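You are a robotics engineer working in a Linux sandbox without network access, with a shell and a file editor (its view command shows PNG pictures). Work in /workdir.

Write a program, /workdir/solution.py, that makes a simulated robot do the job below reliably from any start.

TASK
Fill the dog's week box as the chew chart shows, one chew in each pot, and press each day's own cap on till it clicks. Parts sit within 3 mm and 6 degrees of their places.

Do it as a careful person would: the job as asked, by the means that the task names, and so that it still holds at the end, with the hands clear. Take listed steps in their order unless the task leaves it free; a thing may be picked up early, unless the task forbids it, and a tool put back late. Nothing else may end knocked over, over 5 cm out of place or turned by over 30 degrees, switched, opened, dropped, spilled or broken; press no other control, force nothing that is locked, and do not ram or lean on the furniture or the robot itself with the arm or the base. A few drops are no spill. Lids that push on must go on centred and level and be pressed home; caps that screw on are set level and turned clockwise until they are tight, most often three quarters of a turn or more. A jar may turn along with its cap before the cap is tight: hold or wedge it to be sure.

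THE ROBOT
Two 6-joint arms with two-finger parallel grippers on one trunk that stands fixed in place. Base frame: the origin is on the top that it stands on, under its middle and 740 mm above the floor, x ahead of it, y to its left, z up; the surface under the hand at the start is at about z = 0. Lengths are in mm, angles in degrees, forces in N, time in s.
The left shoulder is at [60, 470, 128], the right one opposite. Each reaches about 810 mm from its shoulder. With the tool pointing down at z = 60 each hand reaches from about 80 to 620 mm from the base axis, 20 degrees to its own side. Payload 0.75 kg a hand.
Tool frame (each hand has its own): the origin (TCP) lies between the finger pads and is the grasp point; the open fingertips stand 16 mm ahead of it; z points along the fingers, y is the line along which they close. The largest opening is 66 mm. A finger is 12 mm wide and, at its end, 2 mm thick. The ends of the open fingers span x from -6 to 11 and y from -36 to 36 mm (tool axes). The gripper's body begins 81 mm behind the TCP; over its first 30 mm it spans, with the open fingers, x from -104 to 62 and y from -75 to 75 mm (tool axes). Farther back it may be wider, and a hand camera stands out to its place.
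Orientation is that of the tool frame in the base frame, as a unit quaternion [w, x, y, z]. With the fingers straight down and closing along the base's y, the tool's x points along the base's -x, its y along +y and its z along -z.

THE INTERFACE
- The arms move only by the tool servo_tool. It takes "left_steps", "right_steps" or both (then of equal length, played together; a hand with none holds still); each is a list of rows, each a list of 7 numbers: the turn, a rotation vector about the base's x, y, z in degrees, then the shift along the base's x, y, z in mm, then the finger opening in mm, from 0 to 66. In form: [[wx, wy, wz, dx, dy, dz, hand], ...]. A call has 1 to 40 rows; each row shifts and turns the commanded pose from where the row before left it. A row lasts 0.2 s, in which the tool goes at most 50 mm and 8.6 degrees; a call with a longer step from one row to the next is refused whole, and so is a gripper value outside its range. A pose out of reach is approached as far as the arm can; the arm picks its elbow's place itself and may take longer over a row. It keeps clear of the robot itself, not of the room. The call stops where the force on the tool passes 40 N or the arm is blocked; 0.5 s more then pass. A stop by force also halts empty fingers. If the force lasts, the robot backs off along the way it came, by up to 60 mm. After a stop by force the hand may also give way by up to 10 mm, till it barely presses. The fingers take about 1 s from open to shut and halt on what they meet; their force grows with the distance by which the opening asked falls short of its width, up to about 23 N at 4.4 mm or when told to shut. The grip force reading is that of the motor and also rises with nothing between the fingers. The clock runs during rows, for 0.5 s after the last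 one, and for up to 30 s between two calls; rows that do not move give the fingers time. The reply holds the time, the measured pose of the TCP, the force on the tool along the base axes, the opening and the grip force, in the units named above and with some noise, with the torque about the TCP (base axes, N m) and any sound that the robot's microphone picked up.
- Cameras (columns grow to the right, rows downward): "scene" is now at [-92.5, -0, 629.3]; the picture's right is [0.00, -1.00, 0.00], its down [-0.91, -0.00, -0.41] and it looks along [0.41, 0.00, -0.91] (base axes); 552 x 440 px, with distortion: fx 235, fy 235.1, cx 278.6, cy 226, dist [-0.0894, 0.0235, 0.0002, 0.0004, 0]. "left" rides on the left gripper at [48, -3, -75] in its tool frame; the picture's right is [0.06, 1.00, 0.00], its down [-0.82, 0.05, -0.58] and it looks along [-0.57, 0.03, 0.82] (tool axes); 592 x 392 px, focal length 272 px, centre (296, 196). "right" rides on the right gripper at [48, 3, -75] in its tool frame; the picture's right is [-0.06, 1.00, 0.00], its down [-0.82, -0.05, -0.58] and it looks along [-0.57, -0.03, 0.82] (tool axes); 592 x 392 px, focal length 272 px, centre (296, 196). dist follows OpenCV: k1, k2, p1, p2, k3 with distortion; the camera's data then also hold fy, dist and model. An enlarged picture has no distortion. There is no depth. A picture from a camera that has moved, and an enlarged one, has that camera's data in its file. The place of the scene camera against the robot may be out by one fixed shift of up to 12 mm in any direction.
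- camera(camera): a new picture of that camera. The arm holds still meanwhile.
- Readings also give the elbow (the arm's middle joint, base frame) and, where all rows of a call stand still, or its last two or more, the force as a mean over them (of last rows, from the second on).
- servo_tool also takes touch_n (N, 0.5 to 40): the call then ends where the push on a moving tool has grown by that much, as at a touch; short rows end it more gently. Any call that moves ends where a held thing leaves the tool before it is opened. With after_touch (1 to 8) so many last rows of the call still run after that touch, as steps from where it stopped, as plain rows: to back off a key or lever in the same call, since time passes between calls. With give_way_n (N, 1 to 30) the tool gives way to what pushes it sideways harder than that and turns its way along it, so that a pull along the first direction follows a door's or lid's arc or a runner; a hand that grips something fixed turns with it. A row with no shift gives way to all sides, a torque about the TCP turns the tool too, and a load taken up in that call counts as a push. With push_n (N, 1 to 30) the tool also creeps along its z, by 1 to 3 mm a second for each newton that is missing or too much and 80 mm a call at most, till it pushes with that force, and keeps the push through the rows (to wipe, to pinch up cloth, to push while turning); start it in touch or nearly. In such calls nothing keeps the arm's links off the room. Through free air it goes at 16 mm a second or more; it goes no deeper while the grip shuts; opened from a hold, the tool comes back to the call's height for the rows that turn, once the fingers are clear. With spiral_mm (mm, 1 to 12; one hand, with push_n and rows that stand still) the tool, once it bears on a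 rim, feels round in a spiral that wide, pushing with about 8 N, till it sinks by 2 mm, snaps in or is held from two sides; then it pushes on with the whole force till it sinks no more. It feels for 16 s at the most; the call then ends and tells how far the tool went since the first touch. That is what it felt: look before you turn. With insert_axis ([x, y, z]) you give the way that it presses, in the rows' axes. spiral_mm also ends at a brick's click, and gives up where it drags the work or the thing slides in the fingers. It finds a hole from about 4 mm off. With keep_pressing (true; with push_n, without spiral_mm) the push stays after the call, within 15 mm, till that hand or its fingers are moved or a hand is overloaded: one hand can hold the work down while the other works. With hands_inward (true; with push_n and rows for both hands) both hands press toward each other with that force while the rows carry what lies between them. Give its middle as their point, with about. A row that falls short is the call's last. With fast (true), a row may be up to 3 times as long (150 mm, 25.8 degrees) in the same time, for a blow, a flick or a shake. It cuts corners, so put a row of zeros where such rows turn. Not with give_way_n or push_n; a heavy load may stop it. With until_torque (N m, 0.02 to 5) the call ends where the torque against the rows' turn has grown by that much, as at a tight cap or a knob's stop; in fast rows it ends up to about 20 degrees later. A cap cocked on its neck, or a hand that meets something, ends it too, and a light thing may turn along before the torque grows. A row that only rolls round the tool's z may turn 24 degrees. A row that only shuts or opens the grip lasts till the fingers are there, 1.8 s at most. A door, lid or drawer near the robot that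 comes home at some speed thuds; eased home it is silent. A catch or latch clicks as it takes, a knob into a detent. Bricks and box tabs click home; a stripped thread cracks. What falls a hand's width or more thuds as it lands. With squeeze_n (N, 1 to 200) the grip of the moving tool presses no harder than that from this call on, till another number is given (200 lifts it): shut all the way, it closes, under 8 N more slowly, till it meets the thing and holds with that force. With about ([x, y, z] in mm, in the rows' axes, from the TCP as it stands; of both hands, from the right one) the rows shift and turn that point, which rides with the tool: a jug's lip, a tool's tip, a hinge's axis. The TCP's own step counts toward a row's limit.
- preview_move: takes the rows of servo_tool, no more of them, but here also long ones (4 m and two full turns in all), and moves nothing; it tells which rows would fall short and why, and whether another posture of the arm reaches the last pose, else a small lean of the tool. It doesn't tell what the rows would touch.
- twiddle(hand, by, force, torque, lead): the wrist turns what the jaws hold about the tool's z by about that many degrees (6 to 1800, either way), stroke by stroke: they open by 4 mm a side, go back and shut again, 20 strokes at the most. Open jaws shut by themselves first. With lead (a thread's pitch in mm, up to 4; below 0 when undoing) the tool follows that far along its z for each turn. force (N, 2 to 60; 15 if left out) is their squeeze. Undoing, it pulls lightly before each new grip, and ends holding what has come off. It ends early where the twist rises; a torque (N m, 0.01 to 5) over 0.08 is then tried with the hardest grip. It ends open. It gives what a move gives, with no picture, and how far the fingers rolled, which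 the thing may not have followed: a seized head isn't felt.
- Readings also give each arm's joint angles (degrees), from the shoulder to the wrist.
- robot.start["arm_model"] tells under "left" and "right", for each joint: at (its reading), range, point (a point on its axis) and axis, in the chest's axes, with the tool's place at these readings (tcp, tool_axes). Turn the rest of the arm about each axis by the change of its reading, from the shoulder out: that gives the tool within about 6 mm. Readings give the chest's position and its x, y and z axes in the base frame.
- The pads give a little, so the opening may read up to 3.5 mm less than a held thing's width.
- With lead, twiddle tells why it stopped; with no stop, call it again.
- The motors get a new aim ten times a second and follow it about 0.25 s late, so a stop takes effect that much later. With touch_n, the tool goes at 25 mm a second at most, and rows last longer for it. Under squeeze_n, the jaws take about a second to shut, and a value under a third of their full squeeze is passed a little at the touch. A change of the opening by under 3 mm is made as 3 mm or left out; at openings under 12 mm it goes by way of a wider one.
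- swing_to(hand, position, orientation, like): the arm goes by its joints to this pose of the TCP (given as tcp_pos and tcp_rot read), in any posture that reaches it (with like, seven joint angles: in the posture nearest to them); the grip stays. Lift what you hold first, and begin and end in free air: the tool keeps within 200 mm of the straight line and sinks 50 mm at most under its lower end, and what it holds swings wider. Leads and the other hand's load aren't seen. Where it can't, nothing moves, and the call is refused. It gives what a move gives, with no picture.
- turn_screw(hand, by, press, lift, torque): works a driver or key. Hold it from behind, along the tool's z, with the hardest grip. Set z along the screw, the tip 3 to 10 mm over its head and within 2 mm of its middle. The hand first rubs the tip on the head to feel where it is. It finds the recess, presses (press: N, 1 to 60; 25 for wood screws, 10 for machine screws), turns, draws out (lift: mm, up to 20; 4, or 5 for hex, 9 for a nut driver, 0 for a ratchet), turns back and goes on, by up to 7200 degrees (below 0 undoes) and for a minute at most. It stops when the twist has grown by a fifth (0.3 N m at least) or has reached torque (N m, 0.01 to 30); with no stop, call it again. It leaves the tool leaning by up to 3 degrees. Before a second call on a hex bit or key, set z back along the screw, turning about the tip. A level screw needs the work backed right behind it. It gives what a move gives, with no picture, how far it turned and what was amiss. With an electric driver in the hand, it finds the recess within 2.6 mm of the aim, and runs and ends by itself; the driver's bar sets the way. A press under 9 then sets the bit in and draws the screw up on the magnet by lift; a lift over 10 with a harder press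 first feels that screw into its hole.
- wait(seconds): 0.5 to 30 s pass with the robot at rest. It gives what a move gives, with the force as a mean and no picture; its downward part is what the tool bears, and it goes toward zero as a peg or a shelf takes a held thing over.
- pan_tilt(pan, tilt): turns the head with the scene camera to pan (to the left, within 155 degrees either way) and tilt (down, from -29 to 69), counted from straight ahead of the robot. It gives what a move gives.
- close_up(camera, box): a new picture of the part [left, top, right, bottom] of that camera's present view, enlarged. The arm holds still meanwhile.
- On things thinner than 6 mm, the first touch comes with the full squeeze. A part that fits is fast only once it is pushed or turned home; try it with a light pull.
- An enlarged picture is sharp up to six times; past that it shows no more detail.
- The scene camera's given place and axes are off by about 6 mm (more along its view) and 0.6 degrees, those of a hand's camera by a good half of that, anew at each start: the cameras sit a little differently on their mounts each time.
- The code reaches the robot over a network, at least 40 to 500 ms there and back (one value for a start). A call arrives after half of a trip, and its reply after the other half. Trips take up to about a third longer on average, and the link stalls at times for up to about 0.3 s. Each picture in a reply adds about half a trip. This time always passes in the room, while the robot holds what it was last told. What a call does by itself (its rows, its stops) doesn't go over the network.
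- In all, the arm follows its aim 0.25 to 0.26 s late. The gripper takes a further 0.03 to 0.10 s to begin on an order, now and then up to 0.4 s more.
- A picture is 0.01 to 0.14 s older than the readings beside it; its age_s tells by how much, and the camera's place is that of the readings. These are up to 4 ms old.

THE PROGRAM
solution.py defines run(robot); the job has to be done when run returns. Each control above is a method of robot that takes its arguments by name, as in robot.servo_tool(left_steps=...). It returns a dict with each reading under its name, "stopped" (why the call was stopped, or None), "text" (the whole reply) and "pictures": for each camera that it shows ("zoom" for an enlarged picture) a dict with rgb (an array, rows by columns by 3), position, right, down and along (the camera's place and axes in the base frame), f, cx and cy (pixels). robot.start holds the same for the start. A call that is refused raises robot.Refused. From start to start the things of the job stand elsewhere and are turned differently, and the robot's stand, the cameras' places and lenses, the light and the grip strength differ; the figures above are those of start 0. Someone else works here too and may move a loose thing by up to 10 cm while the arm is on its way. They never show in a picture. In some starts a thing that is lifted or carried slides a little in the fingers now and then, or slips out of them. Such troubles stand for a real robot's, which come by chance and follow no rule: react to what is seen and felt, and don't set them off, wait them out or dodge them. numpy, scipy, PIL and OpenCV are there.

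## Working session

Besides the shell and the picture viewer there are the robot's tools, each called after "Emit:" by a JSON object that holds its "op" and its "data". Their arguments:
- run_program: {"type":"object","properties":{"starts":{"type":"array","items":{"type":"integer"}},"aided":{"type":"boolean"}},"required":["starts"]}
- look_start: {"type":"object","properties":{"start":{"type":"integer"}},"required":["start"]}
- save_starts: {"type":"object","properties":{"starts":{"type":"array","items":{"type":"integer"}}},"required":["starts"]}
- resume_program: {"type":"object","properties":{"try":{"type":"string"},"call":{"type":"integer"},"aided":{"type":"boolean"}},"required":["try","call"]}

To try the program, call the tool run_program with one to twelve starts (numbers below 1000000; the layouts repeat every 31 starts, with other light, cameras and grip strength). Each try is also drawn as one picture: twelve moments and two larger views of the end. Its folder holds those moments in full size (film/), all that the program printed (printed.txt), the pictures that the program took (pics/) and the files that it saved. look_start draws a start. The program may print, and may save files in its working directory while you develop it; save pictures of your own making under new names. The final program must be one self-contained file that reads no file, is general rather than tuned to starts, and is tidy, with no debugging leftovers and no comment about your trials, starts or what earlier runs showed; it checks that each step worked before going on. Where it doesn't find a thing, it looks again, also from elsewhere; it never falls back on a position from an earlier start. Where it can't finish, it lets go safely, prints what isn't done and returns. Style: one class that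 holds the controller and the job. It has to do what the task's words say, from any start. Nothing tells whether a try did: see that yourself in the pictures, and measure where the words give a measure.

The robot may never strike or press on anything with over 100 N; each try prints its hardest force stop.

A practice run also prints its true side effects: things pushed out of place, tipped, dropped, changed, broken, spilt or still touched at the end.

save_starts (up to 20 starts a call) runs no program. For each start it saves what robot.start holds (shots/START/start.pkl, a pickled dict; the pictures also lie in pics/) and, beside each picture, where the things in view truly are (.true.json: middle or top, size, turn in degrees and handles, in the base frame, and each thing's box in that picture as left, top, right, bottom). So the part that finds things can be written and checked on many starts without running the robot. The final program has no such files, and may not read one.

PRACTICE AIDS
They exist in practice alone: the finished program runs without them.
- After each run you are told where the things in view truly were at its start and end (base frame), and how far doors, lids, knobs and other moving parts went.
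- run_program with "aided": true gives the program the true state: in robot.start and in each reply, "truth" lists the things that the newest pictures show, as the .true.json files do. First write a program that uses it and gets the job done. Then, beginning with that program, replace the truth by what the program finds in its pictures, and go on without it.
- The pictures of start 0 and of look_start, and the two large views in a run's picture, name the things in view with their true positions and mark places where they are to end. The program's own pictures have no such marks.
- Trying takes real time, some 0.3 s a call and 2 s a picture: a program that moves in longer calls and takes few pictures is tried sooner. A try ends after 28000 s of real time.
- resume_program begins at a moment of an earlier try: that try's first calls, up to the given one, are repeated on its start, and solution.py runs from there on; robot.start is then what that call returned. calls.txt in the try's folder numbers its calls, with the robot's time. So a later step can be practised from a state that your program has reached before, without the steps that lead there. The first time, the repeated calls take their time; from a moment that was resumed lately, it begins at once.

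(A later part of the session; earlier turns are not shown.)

```bash
cd /workdir && wc -l src/*.py && ls dev runs
```

```text
  201 src/a_geom.py
  396 src/b_vision.py
  675 src/c_job.py
 1272 total
dev:
base.py
boxdata.pkl
build.sh
core0.py
exp1.py
exp2.py
exp3.py
exp4.py
exp5.py
fr.py
fr2.py
full.py
g1.py
geo.py
jd.py
jd2.py
kin.py
lay.py
layouts.pkl
lib.py
load.py
m.png
mont.py
ov0.png
ov1.png
ov2.png
ov3.png
overview.py
rec.py
sv.py
t_box.py
t_chart.py
t_col.py
t_err.py
t_f.py
t_f2.py
t_k.py
t_plan.py
t_sv.py
tr.py
v1.py

runs:
002_start1
004_start0
005_start0
006_start0
007_start19
007_start24
007_start26
007_start29
007_start3
007_start7
008_start0
009_start0
009_start19
009_start26
010_start10
010_start11
010_start12
010_start13
010_start14
010_start15
010_start18
010_start2
010_start22
010_start30
010_start5
010_start6
011_start0
011_start1
012_start0
013_start0
014_start0
```

```bash
cd /workdir && cat src/a_geom.py
```

```text
"""Fill the dog's week box as the chew chart shows and press each day's cap on.

Lengths are in mm, angles in radians and poses are 4 x 4 matrices. The world frame is the robot's
base frame with the table top at z = 0.
"""
from collections import Counter
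from functools import lru_cache
from types import SimpleNamespace

import cv2
import numpy as np
from scipy.ndimage import gaussian_filter1d, uniform_filter1d
from scipy.spatial.transform import Rotation

DEG = np.pi / 180
DAYS = ("sunday", "monday", "tuesday", "wednesday", "thursday", "friday", "saturday")
# Each chew's number of sides, its width across them and the radius of its corners.
CHEWS = {"flea": (4, 16.2, 2.5), "joint": (4, 18.0, 9.0), "skin": (6, 17.0, 2.5)}

# The week box in its own frame: x runs from Sunday to Saturday, the labels lie toward -y.
POT_PITCH, POT_Y, POT_RADIUS, POT_BORE, POT_TOP = 46.0, 11.3, 18.0, 15.0, 36.0
BOARD_HALF, BOARD_TOP, LABEL_Y = (170.0, 42.5), 14.4, -26.75
# Caps and chews are equally high; a cap that is on has its lower edge at CAP_SEAT.
HEIGHT, CAP_RADIUS, CAP_SEAT = 16.0, 21.5, 28.0
DISH_HALF, DISH_FLOOR = (100.0, 75.0), 4.0
CHART_SIZE, CHART_LEAN, CHART_DEPTH = (420.0, 300.0), 30 * DEG, 193.0

# The point between the fingertips and the one at which things are held, in the tool's frame.
TIP, GRIP = np.array([3.7, 0.0, 16.0]), np.array([3.7, 0.0, 11.0])
# For each kind of thing: how high it is gripped, the opening before that, the squeeze and the widths it may read.
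HOLDS = {"chew": SimpleNamespace(height=13.5, opening=36.0, squeeze=3.5, widths=(11, 24)),
         "cap": SimpleNamespace(height=9.5, opening=62.0, squeeze=200, widths=(36, 47))}
CARRY_HEIGHT, LOOK_HEIGHT = 70.0, 85.0
LEANS, YAWS = np.arange(-30, 31, 10) * DEG, np.arange(0, 360, 15) * DEG
# The range in which each joint is used, and the width of the band in which its ends are shunned.
JOINT_RANGE = np.array([[-140, -60, 26, -75, 14, -165], [140, 79, 160, 75, 122, 165]]) * DEG
JOINT_MARGIN = np.array([3, 1.5, 6, 10, 5, 12]) * DEG
# The effort of a pose that just touches something or has a joint at the end of its range.
TOO_TIGHT = 6.0
# How far each joint trails its command, and how unsure its reading is.
FRICTION = np.array([0.13, 1.1, 0.45, 0.1, 0.22, 0.15]) * DEG
STIFFNESS = np.array([100, 280, 420, 25, 60, 20]) * 1000.0
JOINT_DOUBT = np.array([1.0, 1.0, 1.2, 3.0, 2.0, 3.0]) * DEG

# The mat's colour in white light, and for each other colour its hue (degrees) and least and most saturation.
MAT = (56, 72, 65)
COLOURS = {
    "grey": (0, -0.04, 0.04), "wood": (66, 0.17, 0.33),
    "sunday": (32, 0.42, 1), "monday": (53, 0.38, 1), "tuesday": (82, 0.29, 1), "wednesday": (147, 0.24, 1),
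    "thursday": (-148, 0.23, 1), "friday": (-107, 0.27, 1), "saturday": (-68, 0.19, 1),
    "flea": (32, 0.22, 1), "joint": (50, 0.11, 0.38), "skin": (120, 0.13, 1),
}


# ---------------------------------------------------------------- poses and the arm's geometry

def rot(vector):
    return cv2.Rodrigues(np.array(vector, float))[0]


def rot_y(angle):
    c, s = np.cos(angle), np.sin(angle)
    return np.array([[c, 0, s], [0, 1, 0], [-s, 0, c]])


def rot_z(angle):
    c, s = np.cos(angle), np.sin(angle)
    return np.array([[c, -s, 0], [s, c, 0], [0, 0, 1]])


def turn_of(axes):
    return Rotation.from_matrix(axes).as_rotvec()


def wrap(angle, period=2 * np.pi):
    return (angle + period / 2) % period - period / 2


def pose(axes=np.eye(3), place=(0, 0, 0)):
    matrix = np.eye(4)
    matrix[:3, :3], matrix[:3, 3] = axes, place
    return matrix


def inv(matrix):
    return pose(matrix[:3, :3].T, -matrix[:3, :3].T @ matrix[:3, 3])


def apply(matrix, points):
    return np.asarray(points) @ matrix[:3, :3].T + matrix[:3, 3]


def small_pose(step):
    """The pose of a step (shift, rotation vector)."""
    return pose(rot(step[3:]), step[:3])


def step_of(matrix):
    return np.r_[matrix[:3, 3], turn_of(matrix[:3, :3])]


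def tool_axes(yaw, lean=0.0):
    """Fingers down, the camera looking toward yaw, leaning that way about the closing line."""
    return rot_z(yaw) @ rot_y(np.pi - lean)


def stance_pose(stance):
    """The tool's pose for a stance: the grip point's x, y and z, then the tool's yaw and lean."""
    axes = tool_axes(*stance[3:])
    return pose(axes, stance[:3] - axes @ GRIP)


def stance_of(tool):
    yaw = np.arctan2(-tool[0, 1], tool[1, 1])
    ahead = rot_z(-yaw) @ tool[:3, 2]
    return np.r_[apply(tool, GRIP), yaw, np.arctan2(ahead[0], -ahead[2])]


def at_height(stance, z):
    return np.r_[stance[:2], z, stance[3:]]


def yaw_of(matrix):
    return np.arctan2(matrix[1, 0], matrix[0, 0])


def tilt_of(matrix):
    return np.arccos(np.clip(matrix[2, 2], -1, 1))


def forward(arm, q):
    axes = rot_z(q[0]) @ rot_y(q[1])
    place = arm.shoulder + arm.links[0] * axes[:, 2]
    axes = axes @ rot_y(q[2])
    place = place + arm.links[1] * axes[:, 2]
    axes = axes @ rot_z(q[3]) @ rot_y(q[4]) @ rot_z(q[5])
    return pose(axes, place + arm.links[2] * axes[:, 2])


def inverse(arm, tool):
    """Waist, shoulder, elbow, forearm roll, wrist and tool roll; out of reach, the elbow is straight."""
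    upper, fore, hand = arm.links
    wrist = tool[:3, 3] - hand * tool[:3, 2] - arm.shoulder
    bend = np.arccos(np.clip((wrist @ wrist - upper ** 2 - fore ** 2) / (2 * upper * fore), -1, 1))
    waist = np.arctan2(wrist[1], wrist[0])
    shoulder = np.arctan2(np.hypot(*wrist[:2]), wrist[2]) - np.arctan2(fore * np.sin(bend), upper + fore * np.cos(bend))
    rest = (rot_z(waist) @ rot_y(shoulder + bend)).T @ tool[:3, :3]
    return np.array([waist, shoulder, bend, np.arctan2(rest[1, 2], rest[0, 2]),
                     np.arccos(np.clip(rest[2, 2], -1, 1)), np.arctan2(rest[2, 1], -rest[2, 0])])


def point_slopes(arm, q, point=(0, 0, 0)):
    """The shift of a point of the tool and the tool's turn (base axes) for a unit turn of each joint."""
    here, columns = forward(arm, q), []
    for nudge in np.eye(6) * 1e-4:
        there = forward(arm, q + nudge)
        turn = there[:3, :3] @ here[:3, :3].T
        columns.append([*(apply(there, point) - apply(here, point)), turn[2, 1], turn[0, 2], turn[1, 0]])
    return np.array(columns).T / 1e-4


def sag(q):
    """What the command must add for the arm's weight."""
    return np.array([0, -2 * DEG * np.sin(q[1]), 0, 0, 0, 0])


def read_pose(reply, name):
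    return pose(Rotation.from_quat(np.roll(reply[name + "_tcp_rot"], -1)).as_matrix(), reply[name + "_tcp_pos"])


def picture_pose(picture):
    left, _, right = np.linalg.svd(np.c_[picture["right"], picture["down"], picture["along"]])
    return pose(left @ right, picture["position"])



@lru_cache
def hand_points(opening):
    """Points on the fingers, the gripper's body and the wrist, in the tool's frame."""
    fingers = [(x, side * (opening / 2 + y), 16 - back) for back in (0, 5, 10, 17, 27, 42, 65) for side in (-1, 1)
               for x in (-1.2 - 0.36 * back, 3.7, 8.7 + 0.2 * back) for y in (0.06 * back, min(2.5 + 0.44 * back, 29))]
    body = [(x, y, z) for x in np.linspace(-104, 62, 7) for y in np.linspace(-75, 75, 7) for z in (-81, -111)]
    return np.vstack([fingers, body] + [ring(50, z, 8) for z in (-150, -190, -230)])


def block(place, half, radius, top, margin, slope=0.0):
    """An obstacle: an upright block with rounded corners round a pose, whose top may rise along its y."""
    return [*place[:2, 3], yaw_of(place), *np.maximum(np.array(half) - radius, 0), radius, top, slope, margin]


def post(place, radius, top, margin):
    return block(pose(place=(*place[:2], 0)), (0, 0), radius, top, margin)


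def gaps(points, obstacles):
    """How far each point lies beside each obstacle, and how far above it."""
    x, y, yaw, half_x, half_y, radius, top, slope = obstacles.T[:8, :, None]
    local = (points[:, 0] - x + 1j * (points[:, 1] - y)) * np.exp(-1j * yaw)
    beside = np.hypot(np.maximum(np.abs(local.real) - half_x, 0), np.maximum(np.abs(local.imag) - half_y, 0)) - radius
    return beside, (points[:, 2] - top - slope * local.imag) / np.hypot(1, slope)
```

```bash
cd /workdir && cat src/b_vision.py
```

```text
# ---------------------------------------------------------------- shapes

def ring(radius, z, sides=48, middle=(0, 0)):
    angles = np.arange(sides) * 2 * np.pi / sides
    return np.c_[middle[0] + radius * np.cos(angles), middle[1] + radius * np.sin(angles), np.full(sides, z)]


def rounded(half, corner, z, middle=(0, 0)):
    """The border of a level rectangle with rounded corners."""
    arc = ring(corner, z, 24) @ rot_z(np.pi / 24).T
    arc[:, :2] += np.sign(arc[:, :2]) * (np.array(half) - corner) + middle
    return arc


def pot_middle(day, z=POT_TOP):
    return np.array([(day - 3) * POT_PITCH, POT_Y, z])


def cap_shape():
    """A cap with the middle of its lower edge at the origin."""
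    return np.vstack([ring(CAP_RADIUS, 0), ring(CAP_RADIUS, HEIGHT - 1.5), ring(CAP_RADIUS - 1.5, HEIGHT)])


def chew_shape(kind):
    """A chew with the middle of its foot at the origin and, if it has flat sides, one facing y."""
    sides, width, corner = CHEWS[kind]

    def level(z, inset):
        arcs = ring(corner - inset, z, 24) @ rot_z(np.pi / 24).T
        bearings = (np.floor((np.arange(24) + 0.5) * sides / 24 - sides / 4) + sides / 4 + 0.5) * 2 * np.pi / sides
        return arcs + np.c_[np.cos(bearings), np.sin(bearings), 0 * bearings] * (width / 2 - corner) / np.cos(np.pi / sides)
    return np.vstack([level(0, 1), level(1.2, 0), level(HEIGHT - 1.2, 0), level(HEIGHT, 1)])


def on_chart(points):
    """Points of the sheet (from its top left corner, right and down) in the chart's frame."""
    points = np.asarray(points, float)
    up = CHART_SIZE[1] - points[..., 1]
    return np.stack([points[..., 0] - CHART_SIZE[0] / 2, up * np.sin(CHART_LEAN), 2 + up * np.cos(CHART_LEAN)], -1)


def chart_row(day):
    return 57 + 36.85 * day


def chart_parts():
    sheet = on_chart([(x, y) for x in (0, CHART_SIZE[0]) for y in (0, CHART_SIZE[1])])
    return [(sheet, "grey")] + [(on_chart(rounded((41.5, 15.2), 7, 0, (58.2, chart_row(day)))), DAYS[day]) for day in range(7)]


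def fingertip_outline(side, opening):
    """The corners of a fingertip's outline as the hand's camera sees it."""
    corners = np.array([(11.5, 9.8, 2), (8.7, 1.85, 16), (8.7, 0, 16), (-1.2, 0, 16), (-6.2, 0.85, 2)])
    return (corners + (0, opening / 2, 0)) * (1, side, 1)


def finger_shape(side, opening):
    root = np.array([(20, 5, -40), (20, 29, -40), (-25, 4, -49), (-25, 29, -49)])
    return np.vstack([fingertip_outline(side, opening), (root + (0, opening / 2, 0)) * (1, side, 1)])


def box_parts(eye, capped=()):
    """The week box as convex (points, colour) parts, those first that are covered when seen from eye."""
    board = [rounded((BOARD_HALF[0] - inset, BOARD_HALF[1] - inset), 4 - inset, z)
             for z, inset in ((0, 2), (2, 0), (BOARD_TOP - 2.4, 0), (BOARD_TOP - 1, 0.6), (BOARD_TOP - 0.4, 2))]
    sides = [(x, y, z) for x in np.linspace(-160, 160, 9) for y in (-BOARD_HALF[1], BOARD_HALF[1]) for z in (2, 12)]
    parts = [(np.vstack(board + [sides]), "wood")]
    parts += [(rounded((20, 10), 5, BOARD_TOP, (pot_middle(day)[0], LABEL_Y)), DAYS[day]) for day in range(7)]
    for day in sorted(range(7), key=lambda day: -abs(pot_middle(day)[0] - eye[0])):
        levels = ((POT_RADIUS, BOARD_TOP - 0.4), (POT_RADIUS, POT_TOP - 0.7), (POT_RADIUS - 0.7, POT_TOP))
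        parts.append((np.vstack([ring(r, z, 48, pot_middle(day)) for r, z in levels]), "grey"))
        if day in capped:
            parts.append((cap_shape() + pot_middle(day, CAP_SEAT), DAYS[day]))
    return parts


_DBG = []  # DEV
# ---------------------------------------------------------------- pictures

def tint(rgb):
    """A colour without its brightness, so that shadows do not change it."""
    rgb = np.asarray(rgb, np.float32)
    red, green, blue = rgb[..., 0], rgb[..., 1], rgb[..., 2]
    total = red + green + blue + 10
    return np.stack([(red - green) / total, (red + green - 2 * blue) / (1.73 * total)], -1)


def likeness(tints, colour):
    """How well the tints agree with a colour, from 0 to 1."""
    hue, least, most = COLOURS[colour]
    along, aside = np.moveaxis(tints @ rot_z(hue * DEG)[:2, :2].astype(np.float32), -1, 0)
    paler, deeper = np.maximum(least - along, 0) / max(0.3 * least, 0.025), np.maximum(along - most, 0) / 0.04
    return np.exp(-(paler ** 2 + deeper ** 2 + (aside / (0.035 + 0.07 * np.abs(along))) ** 2) / 2)


def white_balance(picture):
    """Channel gains that give the mat, the commonest green in the picture, its colour in white light."""
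    pixels = cv2.blur(picture["rgb"].astype(np.float32), (5, 5))[::3, ::3].reshape(-1, 3)
    pixels = pixels[(pixels[:, 1] > 40) & (pixels[:, 1] < 115) & (pixels[:, 1] > 1.1 * pixels[:, 0])]
    tints, middle = tint(pixels), tint(MAT)
    for spread in (0.06, 0.04, 0.025, 0.02, 0.02):
        weights = np.exp(-((tints - middle) ** 2).sum(1) / (2 * spread ** 2))
        middle = weights @ tints / weights.sum()
    gains = np.array(MAT) / (weights @ pixels)
    return (gains / gains.mean()).astype(np.float32)


def make_view(picture, gains):
    rgb = picture["rgb"] * gains
    return SimpleNamespace(rgb=rgb, tints=tint(cv2.GaussianBlur(rgb, (0, 0), 0.8)), f=picture["f"],
                           centre=np.array([picture["cx"], picture["cy"]]) - 0.5,
                           size=np.array(rgb.shape[1::-1]), pose=picture_pose(picture))


def join_tiles(tiles):
    """One wide picture from enlarged parts of a camera's view."""
    size, f, centre = (1440, 800), 600.0, (720.0, 460.0)
    wide = dict(tiles[0], f=f, cx=centre[0], cy=centre[1])
    total, weights = np.zeros((*size[::-1], 3), np.float32), np.full((*size[::-1], 1), 1e-6, np.float32)

    def lens(picture):
        inner = np.array([[picture["f"], 0, picture["cx"] - 0.5], [0, picture["f"], picture["cy"] - 0.5], [0, 0, 1]])
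        return inner @ picture_pose(picture)[:3, :3].T
    for tile in tiles:
        rows, columns = (np.minimum(np.arange(count), np.arange(count)[::-1]) for count in tile["rgb"].shape[:2])
        weight = np.minimum.outer(rows, columns).astype(np.float32)[..., None] ** 2
        warp = lens(wide) @ np.linalg.inv(lens(tile))
        total += cv2.warpPerspective(tile["rgb"] * weight, warp, size)
        weights += cv2.warpPerspective(weight, warp, size)[..., None]
    return dict(wide, rgb=total / weights)


def project(view, points):
    """Pixels of points that are given in the camera's frame."""
    return points[..., :2] / np.maximum(points[..., 2:], 1) * view.f + view.centre


def on_level(view, pixels, z):
    """World points at height z that are seen at these pixels."""
    pixels = np.asarray(pixels, float)
    rays = np.concatenate([(pixels - view.centre) / view.f, np.ones_like(pixels[..., :1])], -1) @ view.pose[:3, :3].T
    return view.pose[:3, 3] + rays * (z - view.pose[2, 3]) / np.minimum(rays[..., 2:], -1e-3)


def sample(image, pixels, outside=0.0):
    pixels = np.asarray(pixels, np.float32)
    return cv2.remap(image, pixels[..., 0], pixels[..., 1], cv2.INTER_LINEAR, borderValue=(outside,) * 4)


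def silhouette(view, points):
    """Those of the points (camera frame) that make up the outline, clockwise, and their pixels."""
    points = points[points[:, 2] > 12]
    if len(points) < 3:
        return points[:0], np.zeros((0, 2))
    pixels = project(view, points)
    order = cv2.convexHull(pixels.astype(np.float32), returnPoints=False).ravel()
    return points[order], pixels[order]


def paint(view, shapes):
    """For each pixel the number of the last shape (camera frame) that covers it, else -1."""
    owner = np.full(view.size[::-1], -1, np.int16)
    for number, points in enumerate(shapes):
        pixels = silhouette(view, points)[1]
        if len(pixels) > 2:
            cv2.fillConvexPoly(owner, np.round(pixels * 4).astype(np.int32), number, shift=2)
    return owner


def visible_border(view, parts, placing, covers, spacing):
    """Points (parts' frame) on the visible borders between colours, their outward normals and parts."""
    shapes = [apply(placing, points) for points, _ in parts]
    owner = paint(view, shapes + list(covers))
    colours = np.array([colour for _, colour in parts] + [""] * (len(covers) + 1))
    found = [(np.zeros((0, 3)), np.zeros((0, 2)), np.zeros(0, int))]
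    for number, shape in enumerate(shapes):
        corners, pixels = silhouette(view, shape)
        if len(corners) < 3:
            continue
        sides = np.roll(pixels, -1, 0) - pixels
        lengths = np.hypot(*sides.T) + 1e-9
        marks = np.arange(0, lengths.sum(), spacing)
        side = np.minimum(np.searchsorted(np.cumsum(lengths), marks), len(sides) - 1)
        share = (1 - (np.cumsum(lengths)[side] - marks) / lengths[side])[:, None]
        first, second = corners[side], np.roll(corners, -1, 0)[side]
        share = share * first[:, 2:] / (share * first[:, 2:] + (1 - share) * second[:, 2:])
        points = first + share * (second - first)
        normals = sides[side][:, ::-1] * (1, -1) / lengths[side, None]
        at = project(view, points)
        keep = ((at > 5) & (at < view.size - 6)).all(1)
        points, normals, at = points[keep], normals[keep], at[keep]
        within, beyond = (owner[tuple(np.round(at + reach * normals).astype(int).T[::-1])] for reach in (-2.5, 3.5))
        keep = (within == number) & (beyond < number) & (colours[beyond] != colours[number])
        found.append((points[keep], normals[keep], np.full(keep.sum(), number)))
    points, normals, numbers = (np.concatenate(column) for column in zip(*found))
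    return apply(inv(placing), points), normals, numbers


def find_edges(view, pixels, normals, colours, reach):
    """How far along each normal its colour ends, and how clearly (0 to 1)."""
    band = 7
    offsets = np.arange(-2 * reach - band, 2 * reach + band + 1) / 2
    lines = pixels[:, None] + offsets[:, None] * normals[:, None]
    across = normals[:, None, ::-1] * (1, -1)
    rgb = sum(sample(view.rgb, lines + side * across) for side in (-1, 0, 1)) / 3
    tints = tint(gaussian_filter1d(rgb, 1.0, axis=1))
    like = np.zeros(tints.shape[:2], np.float32)
    for colour in set(colours):
        like[colours == colour] = likeness(tints[colours == colour], colour)
    like = uniform_filter1d(like, band, axis=1)
    drop = like[:, :-band - 1] - like[:, band + 1:]
    places = offsets[(band + 1) // 2:-(band + 1) // 2]
    best = (drop * np.exp(-(places / reach) ** 2 / 2)).argmax(1)
    rows = np.arange(len(best))
    slope = np.linalg.norm(gaussian_filter1d(rgb, 1.6, axis=1, order=1), axis=2)
    near = np.abs(offsets - places[best, None]) <= 2
    peak = np.clip((slope * near).argmax(1), 1, len(offsets) - 2)
    before, top, after = slope[rows, peak - 1], slope[rows, peak], slope[rows, peak + 1]
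    between = np.clip((before - after) / np.minimum(2 * (before - 2 * top + after), -1e-6), -1, 1)
    return offsets[peak] + between / 2, drop[rows, best] * ((top >= before) & (top >= after))


def fit_outline(view, parts, placing, expected, spread, covers, reaches, spacing=4.0):
    """Move the parts from their placing in the camera's frame till their outlines lie on colour borders.

    spread is the covariance of the step from the expected placing, in the parts' frame. The result holds the
    new placing, what the picture alone tells about such a step (weight) and the share of the outline found.
    """
    colours = np.array([colour for _, colour in parts])
    prior = np.linalg.inv(spread)
    for reach in reaches:
        points, normals, numbers = visible_border(view, parts, placing, covers, spacing)
        if len(points) < 12:
            return SimpleNamespace(placing=expected, weight=np.zeros((6, 6)), share=0.0)
        pixels = project(view, apply(placing, points))
        offsets, clarity = find_edges(view, pixels, normals, colours[numbers], reach)
        edges = pixels + offsets[:, None] * normals
        for scale in (reach / 1.5, reach / 2.5, reach / 4, reach / 5):
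            seen = apply(placing, points)
            misses = ((edges - project(view, seen)) * normals).sum(1)
            pull = np.c_[normals, -(normals * seen[:, :2]).sum(1) / seen[:, 2]] * view.f / seen[:, 2:]
            pull = pull @ placing[:3, :3]
            slopes = np.c_[pull, np.cross(points, pull)]
            trust = np.clip(2.5 * clarity - 0.4, 0, 1) / (1 + (misses / scale) ** 2) ** 2
            weight = (slopes.T * trust) @ slopes / 2.5
            step = np.linalg.solve(weight + prior, slopes.T @ (trust * misses) / 2.5 - prior @ step_of(inv(expected) @ placing))
            placing = placing @ small_pose(step)
    found = (clarity > 0.25) & (np.abs(misses) < np.maximum(1.3, 0.45 * view.f / seen[:, 2]))
    labels = found[np.isin(colours[numbers], DAYS)]
    share = min(found.mean(), 1.5 * (labels.sum() + 5) / (len(labels) + 5))
    _DBG[:] = points, edges, found, misses, numbers  # DEV
    return SimpleNamespace(placing=placing, weight=weight, share=share)


def colour_maps(view, colours, blur):
    return {colour: cv2.GaussianBlur(likeness(view.tints, colour).astype(np.float32), (0, 0), blur) for colour in colours}


def best_shift(view, parts, placing, covers, reach, turns):
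    """The placing, shifted and turned in the parts' xy plane, at which their colours end at their borders."""
    line = np.linspace(-reach, reach, 21)
    shifts = np.array([(x, y, 0) for x in line for y in line])
    maps, best = colour_maps(view, {colour for _, colour in parts}, 1.2), (-np.inf, placing)
    for turn in turns:
        turned = placing @ pose(rot_z(turn))
        points, normals, numbers = visible_border(view, parts, turned, covers, 6.0 if len(parts) > 1 else 3.0)
        if len(points) < 12:
            continue
        colours = np.array([colour for _, colour in parts])[numbers]
        pixels = project(view, apply(turned, points + shifts[:, None]))
        scores = sum(side * sample(maps[colour], (pixels - 2.5 * side * normals)[:, colours == colour]).sum(1)
                     for colour in set(colours) for side in (1, -1)) / len(points)
        if scores.max() > best[0]:
            best = (scores.max(), turned @ pose(place=shifts[scores.argmax()]))
    return best[1]


def search_table(view, probes, xs, ys, yaws):
    """The pose on the table at which the probes (points, colour, weight) best show their colours."""
    maps, best = colour_maps(view, {colour for _, colour, _ in probes}, 2.0), (-np.inf, None)
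    places = np.array([(x, y, 0) for x in xs for y in ys])
    for yaw in yaws:
        scores = sum(weight * sample(maps[colour], project(view, apply(inv(view.pose), points @ rot_z(yaw).T + places[:, None]))).mean(1)
                     for points, colour, weight in probes)
        if scores.max() > best[0]:
            best = (scores.max(), pose(rot_z(yaw), places[scores.argmax()]))
    return best[1]


def level_pose(found, z=0.0):
    return pose(rot_z(yaw_of(found)), [*found[:2, 3], z])


def refine_on_table(view, parts, rough):
    placing = inv(view.pose) @ rough
    fit = fit_outline(view, parts, placing, placing, np.diag(np.r_[10, 10, 3, 0.4 * DEG, 0.4 * DEG, 4 * DEG] ** 2), [], (10, 6, 4, 3))
    return level_pose(view.pose @ fit.placing) if fit.share > 0.4 else None


def find_box(view, capped):
    labels = np.array([(x, y, BOARD_TOP) for x in (-14, 0, 14) for y in (LABEL_Y - 7, LABEL_Y + 6)])
    board = [(x, 36, BOARD_TOP) for x in np.linspace(-160, 160, 8)] + [(x, y, BOARD_TOP) for x in (-165, 165) for y in (-30, 0)]
    probes = [(labels + pot_middle(day, 0) * (1, 0, 0), DAYS[day], 1) for day in range(7)] + [(np.array(board), "wood", 4)]
    rough = search_table(view, probes, np.arange(60, 560, 8), np.arange(-400, 400, 8), np.arange(0, 360, 5) * DEG)
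    return refine_on_table(view, box_parts(apply(inv(rough), view.pose[:3, 3]), capped), rough)


def find_chart(view):
    probes = [(on_chart([(x, chart_row(day) + y) for x in (24, 92) for y in (-8, 8)]), DAYS[day], 1) for day in range(7)]
    probes.append((on_chart([(x, y) for x in (110, 410) for y in (10, 150, 290)]), "grey", 4))
    rough = search_table(view, probes, np.arange(300, 720, 8), np.arange(-400, 400, 8), np.arange(-140, -39, 4) * DEG)
    return refine_on_table(view, chart_parts(), rough)


def chew_shown(view, points):
    """Which chew's colour these world points have, if any."""
    tints = sample(view.tints, project(view, apply(inv(view.pose), points))[None])[0]
    shares = {kind: likeness(tints, kind).mean() for kind in CHEWS}
    kind = max(shares, key=shares.get)
    return kind if shares[kind] > 0.3 else None


def read_chart(view, chart):
    """Each day's chew, by the symbol beside the day's label."""
    return [chew_shown(view, apply(chart, on_chart(ring(6, 0, 12, (135, chart_row(day)))))) for day in range(7)]


def from_above(view, middle, half, z, covers):
    """The view laid on the level z round a place, at 2 mm a pixel: tints, brightness and world points."""
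    xs, ys = (np.arange(at - reach, at + reach, 2.0) for at, reach in zip(middle, half))
    points = np.dstack([*np.meshgrid(xs, ys), np.full((len(ys), len(xs)), z)])
    pixels = project(view, apply(inv(view.pose), points))
    free = (paint(view, covers) < 0).astype(np.float32)[..., None]
    return sample(view.tints * free, pixels), sample(view.rgb * free, pixels).mean(2), points


def find_spots(above, colour):
    """Places of things of this colour and size in a view from above, the likeliest first."""
    tints, _, points = above
    area = 400 if colour in CHEWS else 1900
    like = likeness(tints, colour)
    mask = cv2.morphologyEx((like > 0.5).astype(np.uint8), cv2.MORPH_CLOSE, np.ones((3, 3), np.uint8))
    spots = []
    for outline in cv2.findContours(mask, cv2.RETR_EXTERNAL, cv2.CHAIN_APPROX_SIMPLE)[0]:
        if cv2.contourArea(outline) * 4 < 0.15 * area:
            continue
        inside = cv2.fillConvexPoly(np.zeros_like(mask), cv2.convexHull(outline), 1) > 0
        sides = np.array(cv2.minAreaRect(outline)[1]) + 1
        quality = like[inside].mean() * np.exp(-np.log(4 * inside.sum() / area) ** 2) * min(1, 1.5 * sides.min() / sides.max())
        if quality > 0.2:
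            spots.append((quality, points[inside].mean(0)))
    return [place for _, place in sorted(spots, key=lambda spot: -spot[0])]


def find_dish(above):
    tints, brightness, points = above
    white = (likeness(tints, "grey") > 0.5) & (brightness > 85)
    mask = cv2.morphologyEx(white.astype(np.uint8), cv2.MORPH_CLOSE, np.ones((5, 5), np.uint8))
    for outline in sorted(cv2.findContours(mask, cv2.RETR_EXTERNAL, cv2.CHAIN_APPROX_SIMPLE)[0], key=cv2.contourArea)[::-1]:
        middle, sides, angle = cv2.minAreaRect(points[outline[:, 0, 1], outline[:, 0, 0], :2].astype(np.float32))
        if np.abs(np.sort(sides)[::-1] - 2 * np.array(DISH_HALF)).max() < 35:
            return pose(rot_z((angle + 90 * (sides[0] < sides[1])) * DEG), [*middle, 0])
    return None


def match_corners(view, corners, reach):
    """The shift in pixels that lays a line through these corners on edges, and how strong those are."""
    slopes = np.gradient(cv2.GaussianBlur(np.log(view.rgb + 25), (0, 0), 1.0), axis=(0, 1))
    patches = []
    for first, second in zip(corners, corners[1:]):
        length = np.linalg.norm(second - first)
        along = (second - first) / length
        edges = np.tanh(4 * np.linalg.norm(slopes[1] * along[1] - slopes[0] * along[0], axis=2)).astype(np.float32)
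        patches += [cv2.getRectSubPix(edges, (2 * reach + 1,) * 2, tuple(first + way * along))
                    for way in np.arange(0.5, length, 1.5)]
    scores = np.mean(patches, 0)
    row, column = np.unravel_index(scores[1:-1, 1:-1].argmax(), (2 * reach - 1,) * 2)
    peak = scores[row:row + 3, column:column + 3]
    between = [(a - c) / (2 * (a - 2 * b + c) - 1e-9) for a, b, c in (peak[1], peak[:, 1])]
    return np.array([column, row]) + 1 + np.clip(between, -1, 1) - reach, peak[1, 1]


def find_fingers(view, placing, opening):
    """The shift of the tool from this placing in the camera's frame, and how far to trust it."""
    slopes, misses, strengths = [], [], []
    for side in (-1, 1):
        corners = apply(placing, fingertip_outline(side, opening))
        pixels = project(view, corners)
        shift, strength = match_corners(view, pixels, int(0.08 * view.f))
        slopes.append(np.c_[np.eye(2), (view.centre - pixels[2] - shift) / view.f])
        misses.append(-slopes[-1] @ corners[2])
        strengths.append(strength)
    shift, left_over = np.linalg.lstsq(np.vstack(slopes), np.concatenate(misses), rcond=None)[:2]
    return shift, min(strengths) ** 2 / (1 + left_over.sum() ** 2)
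```

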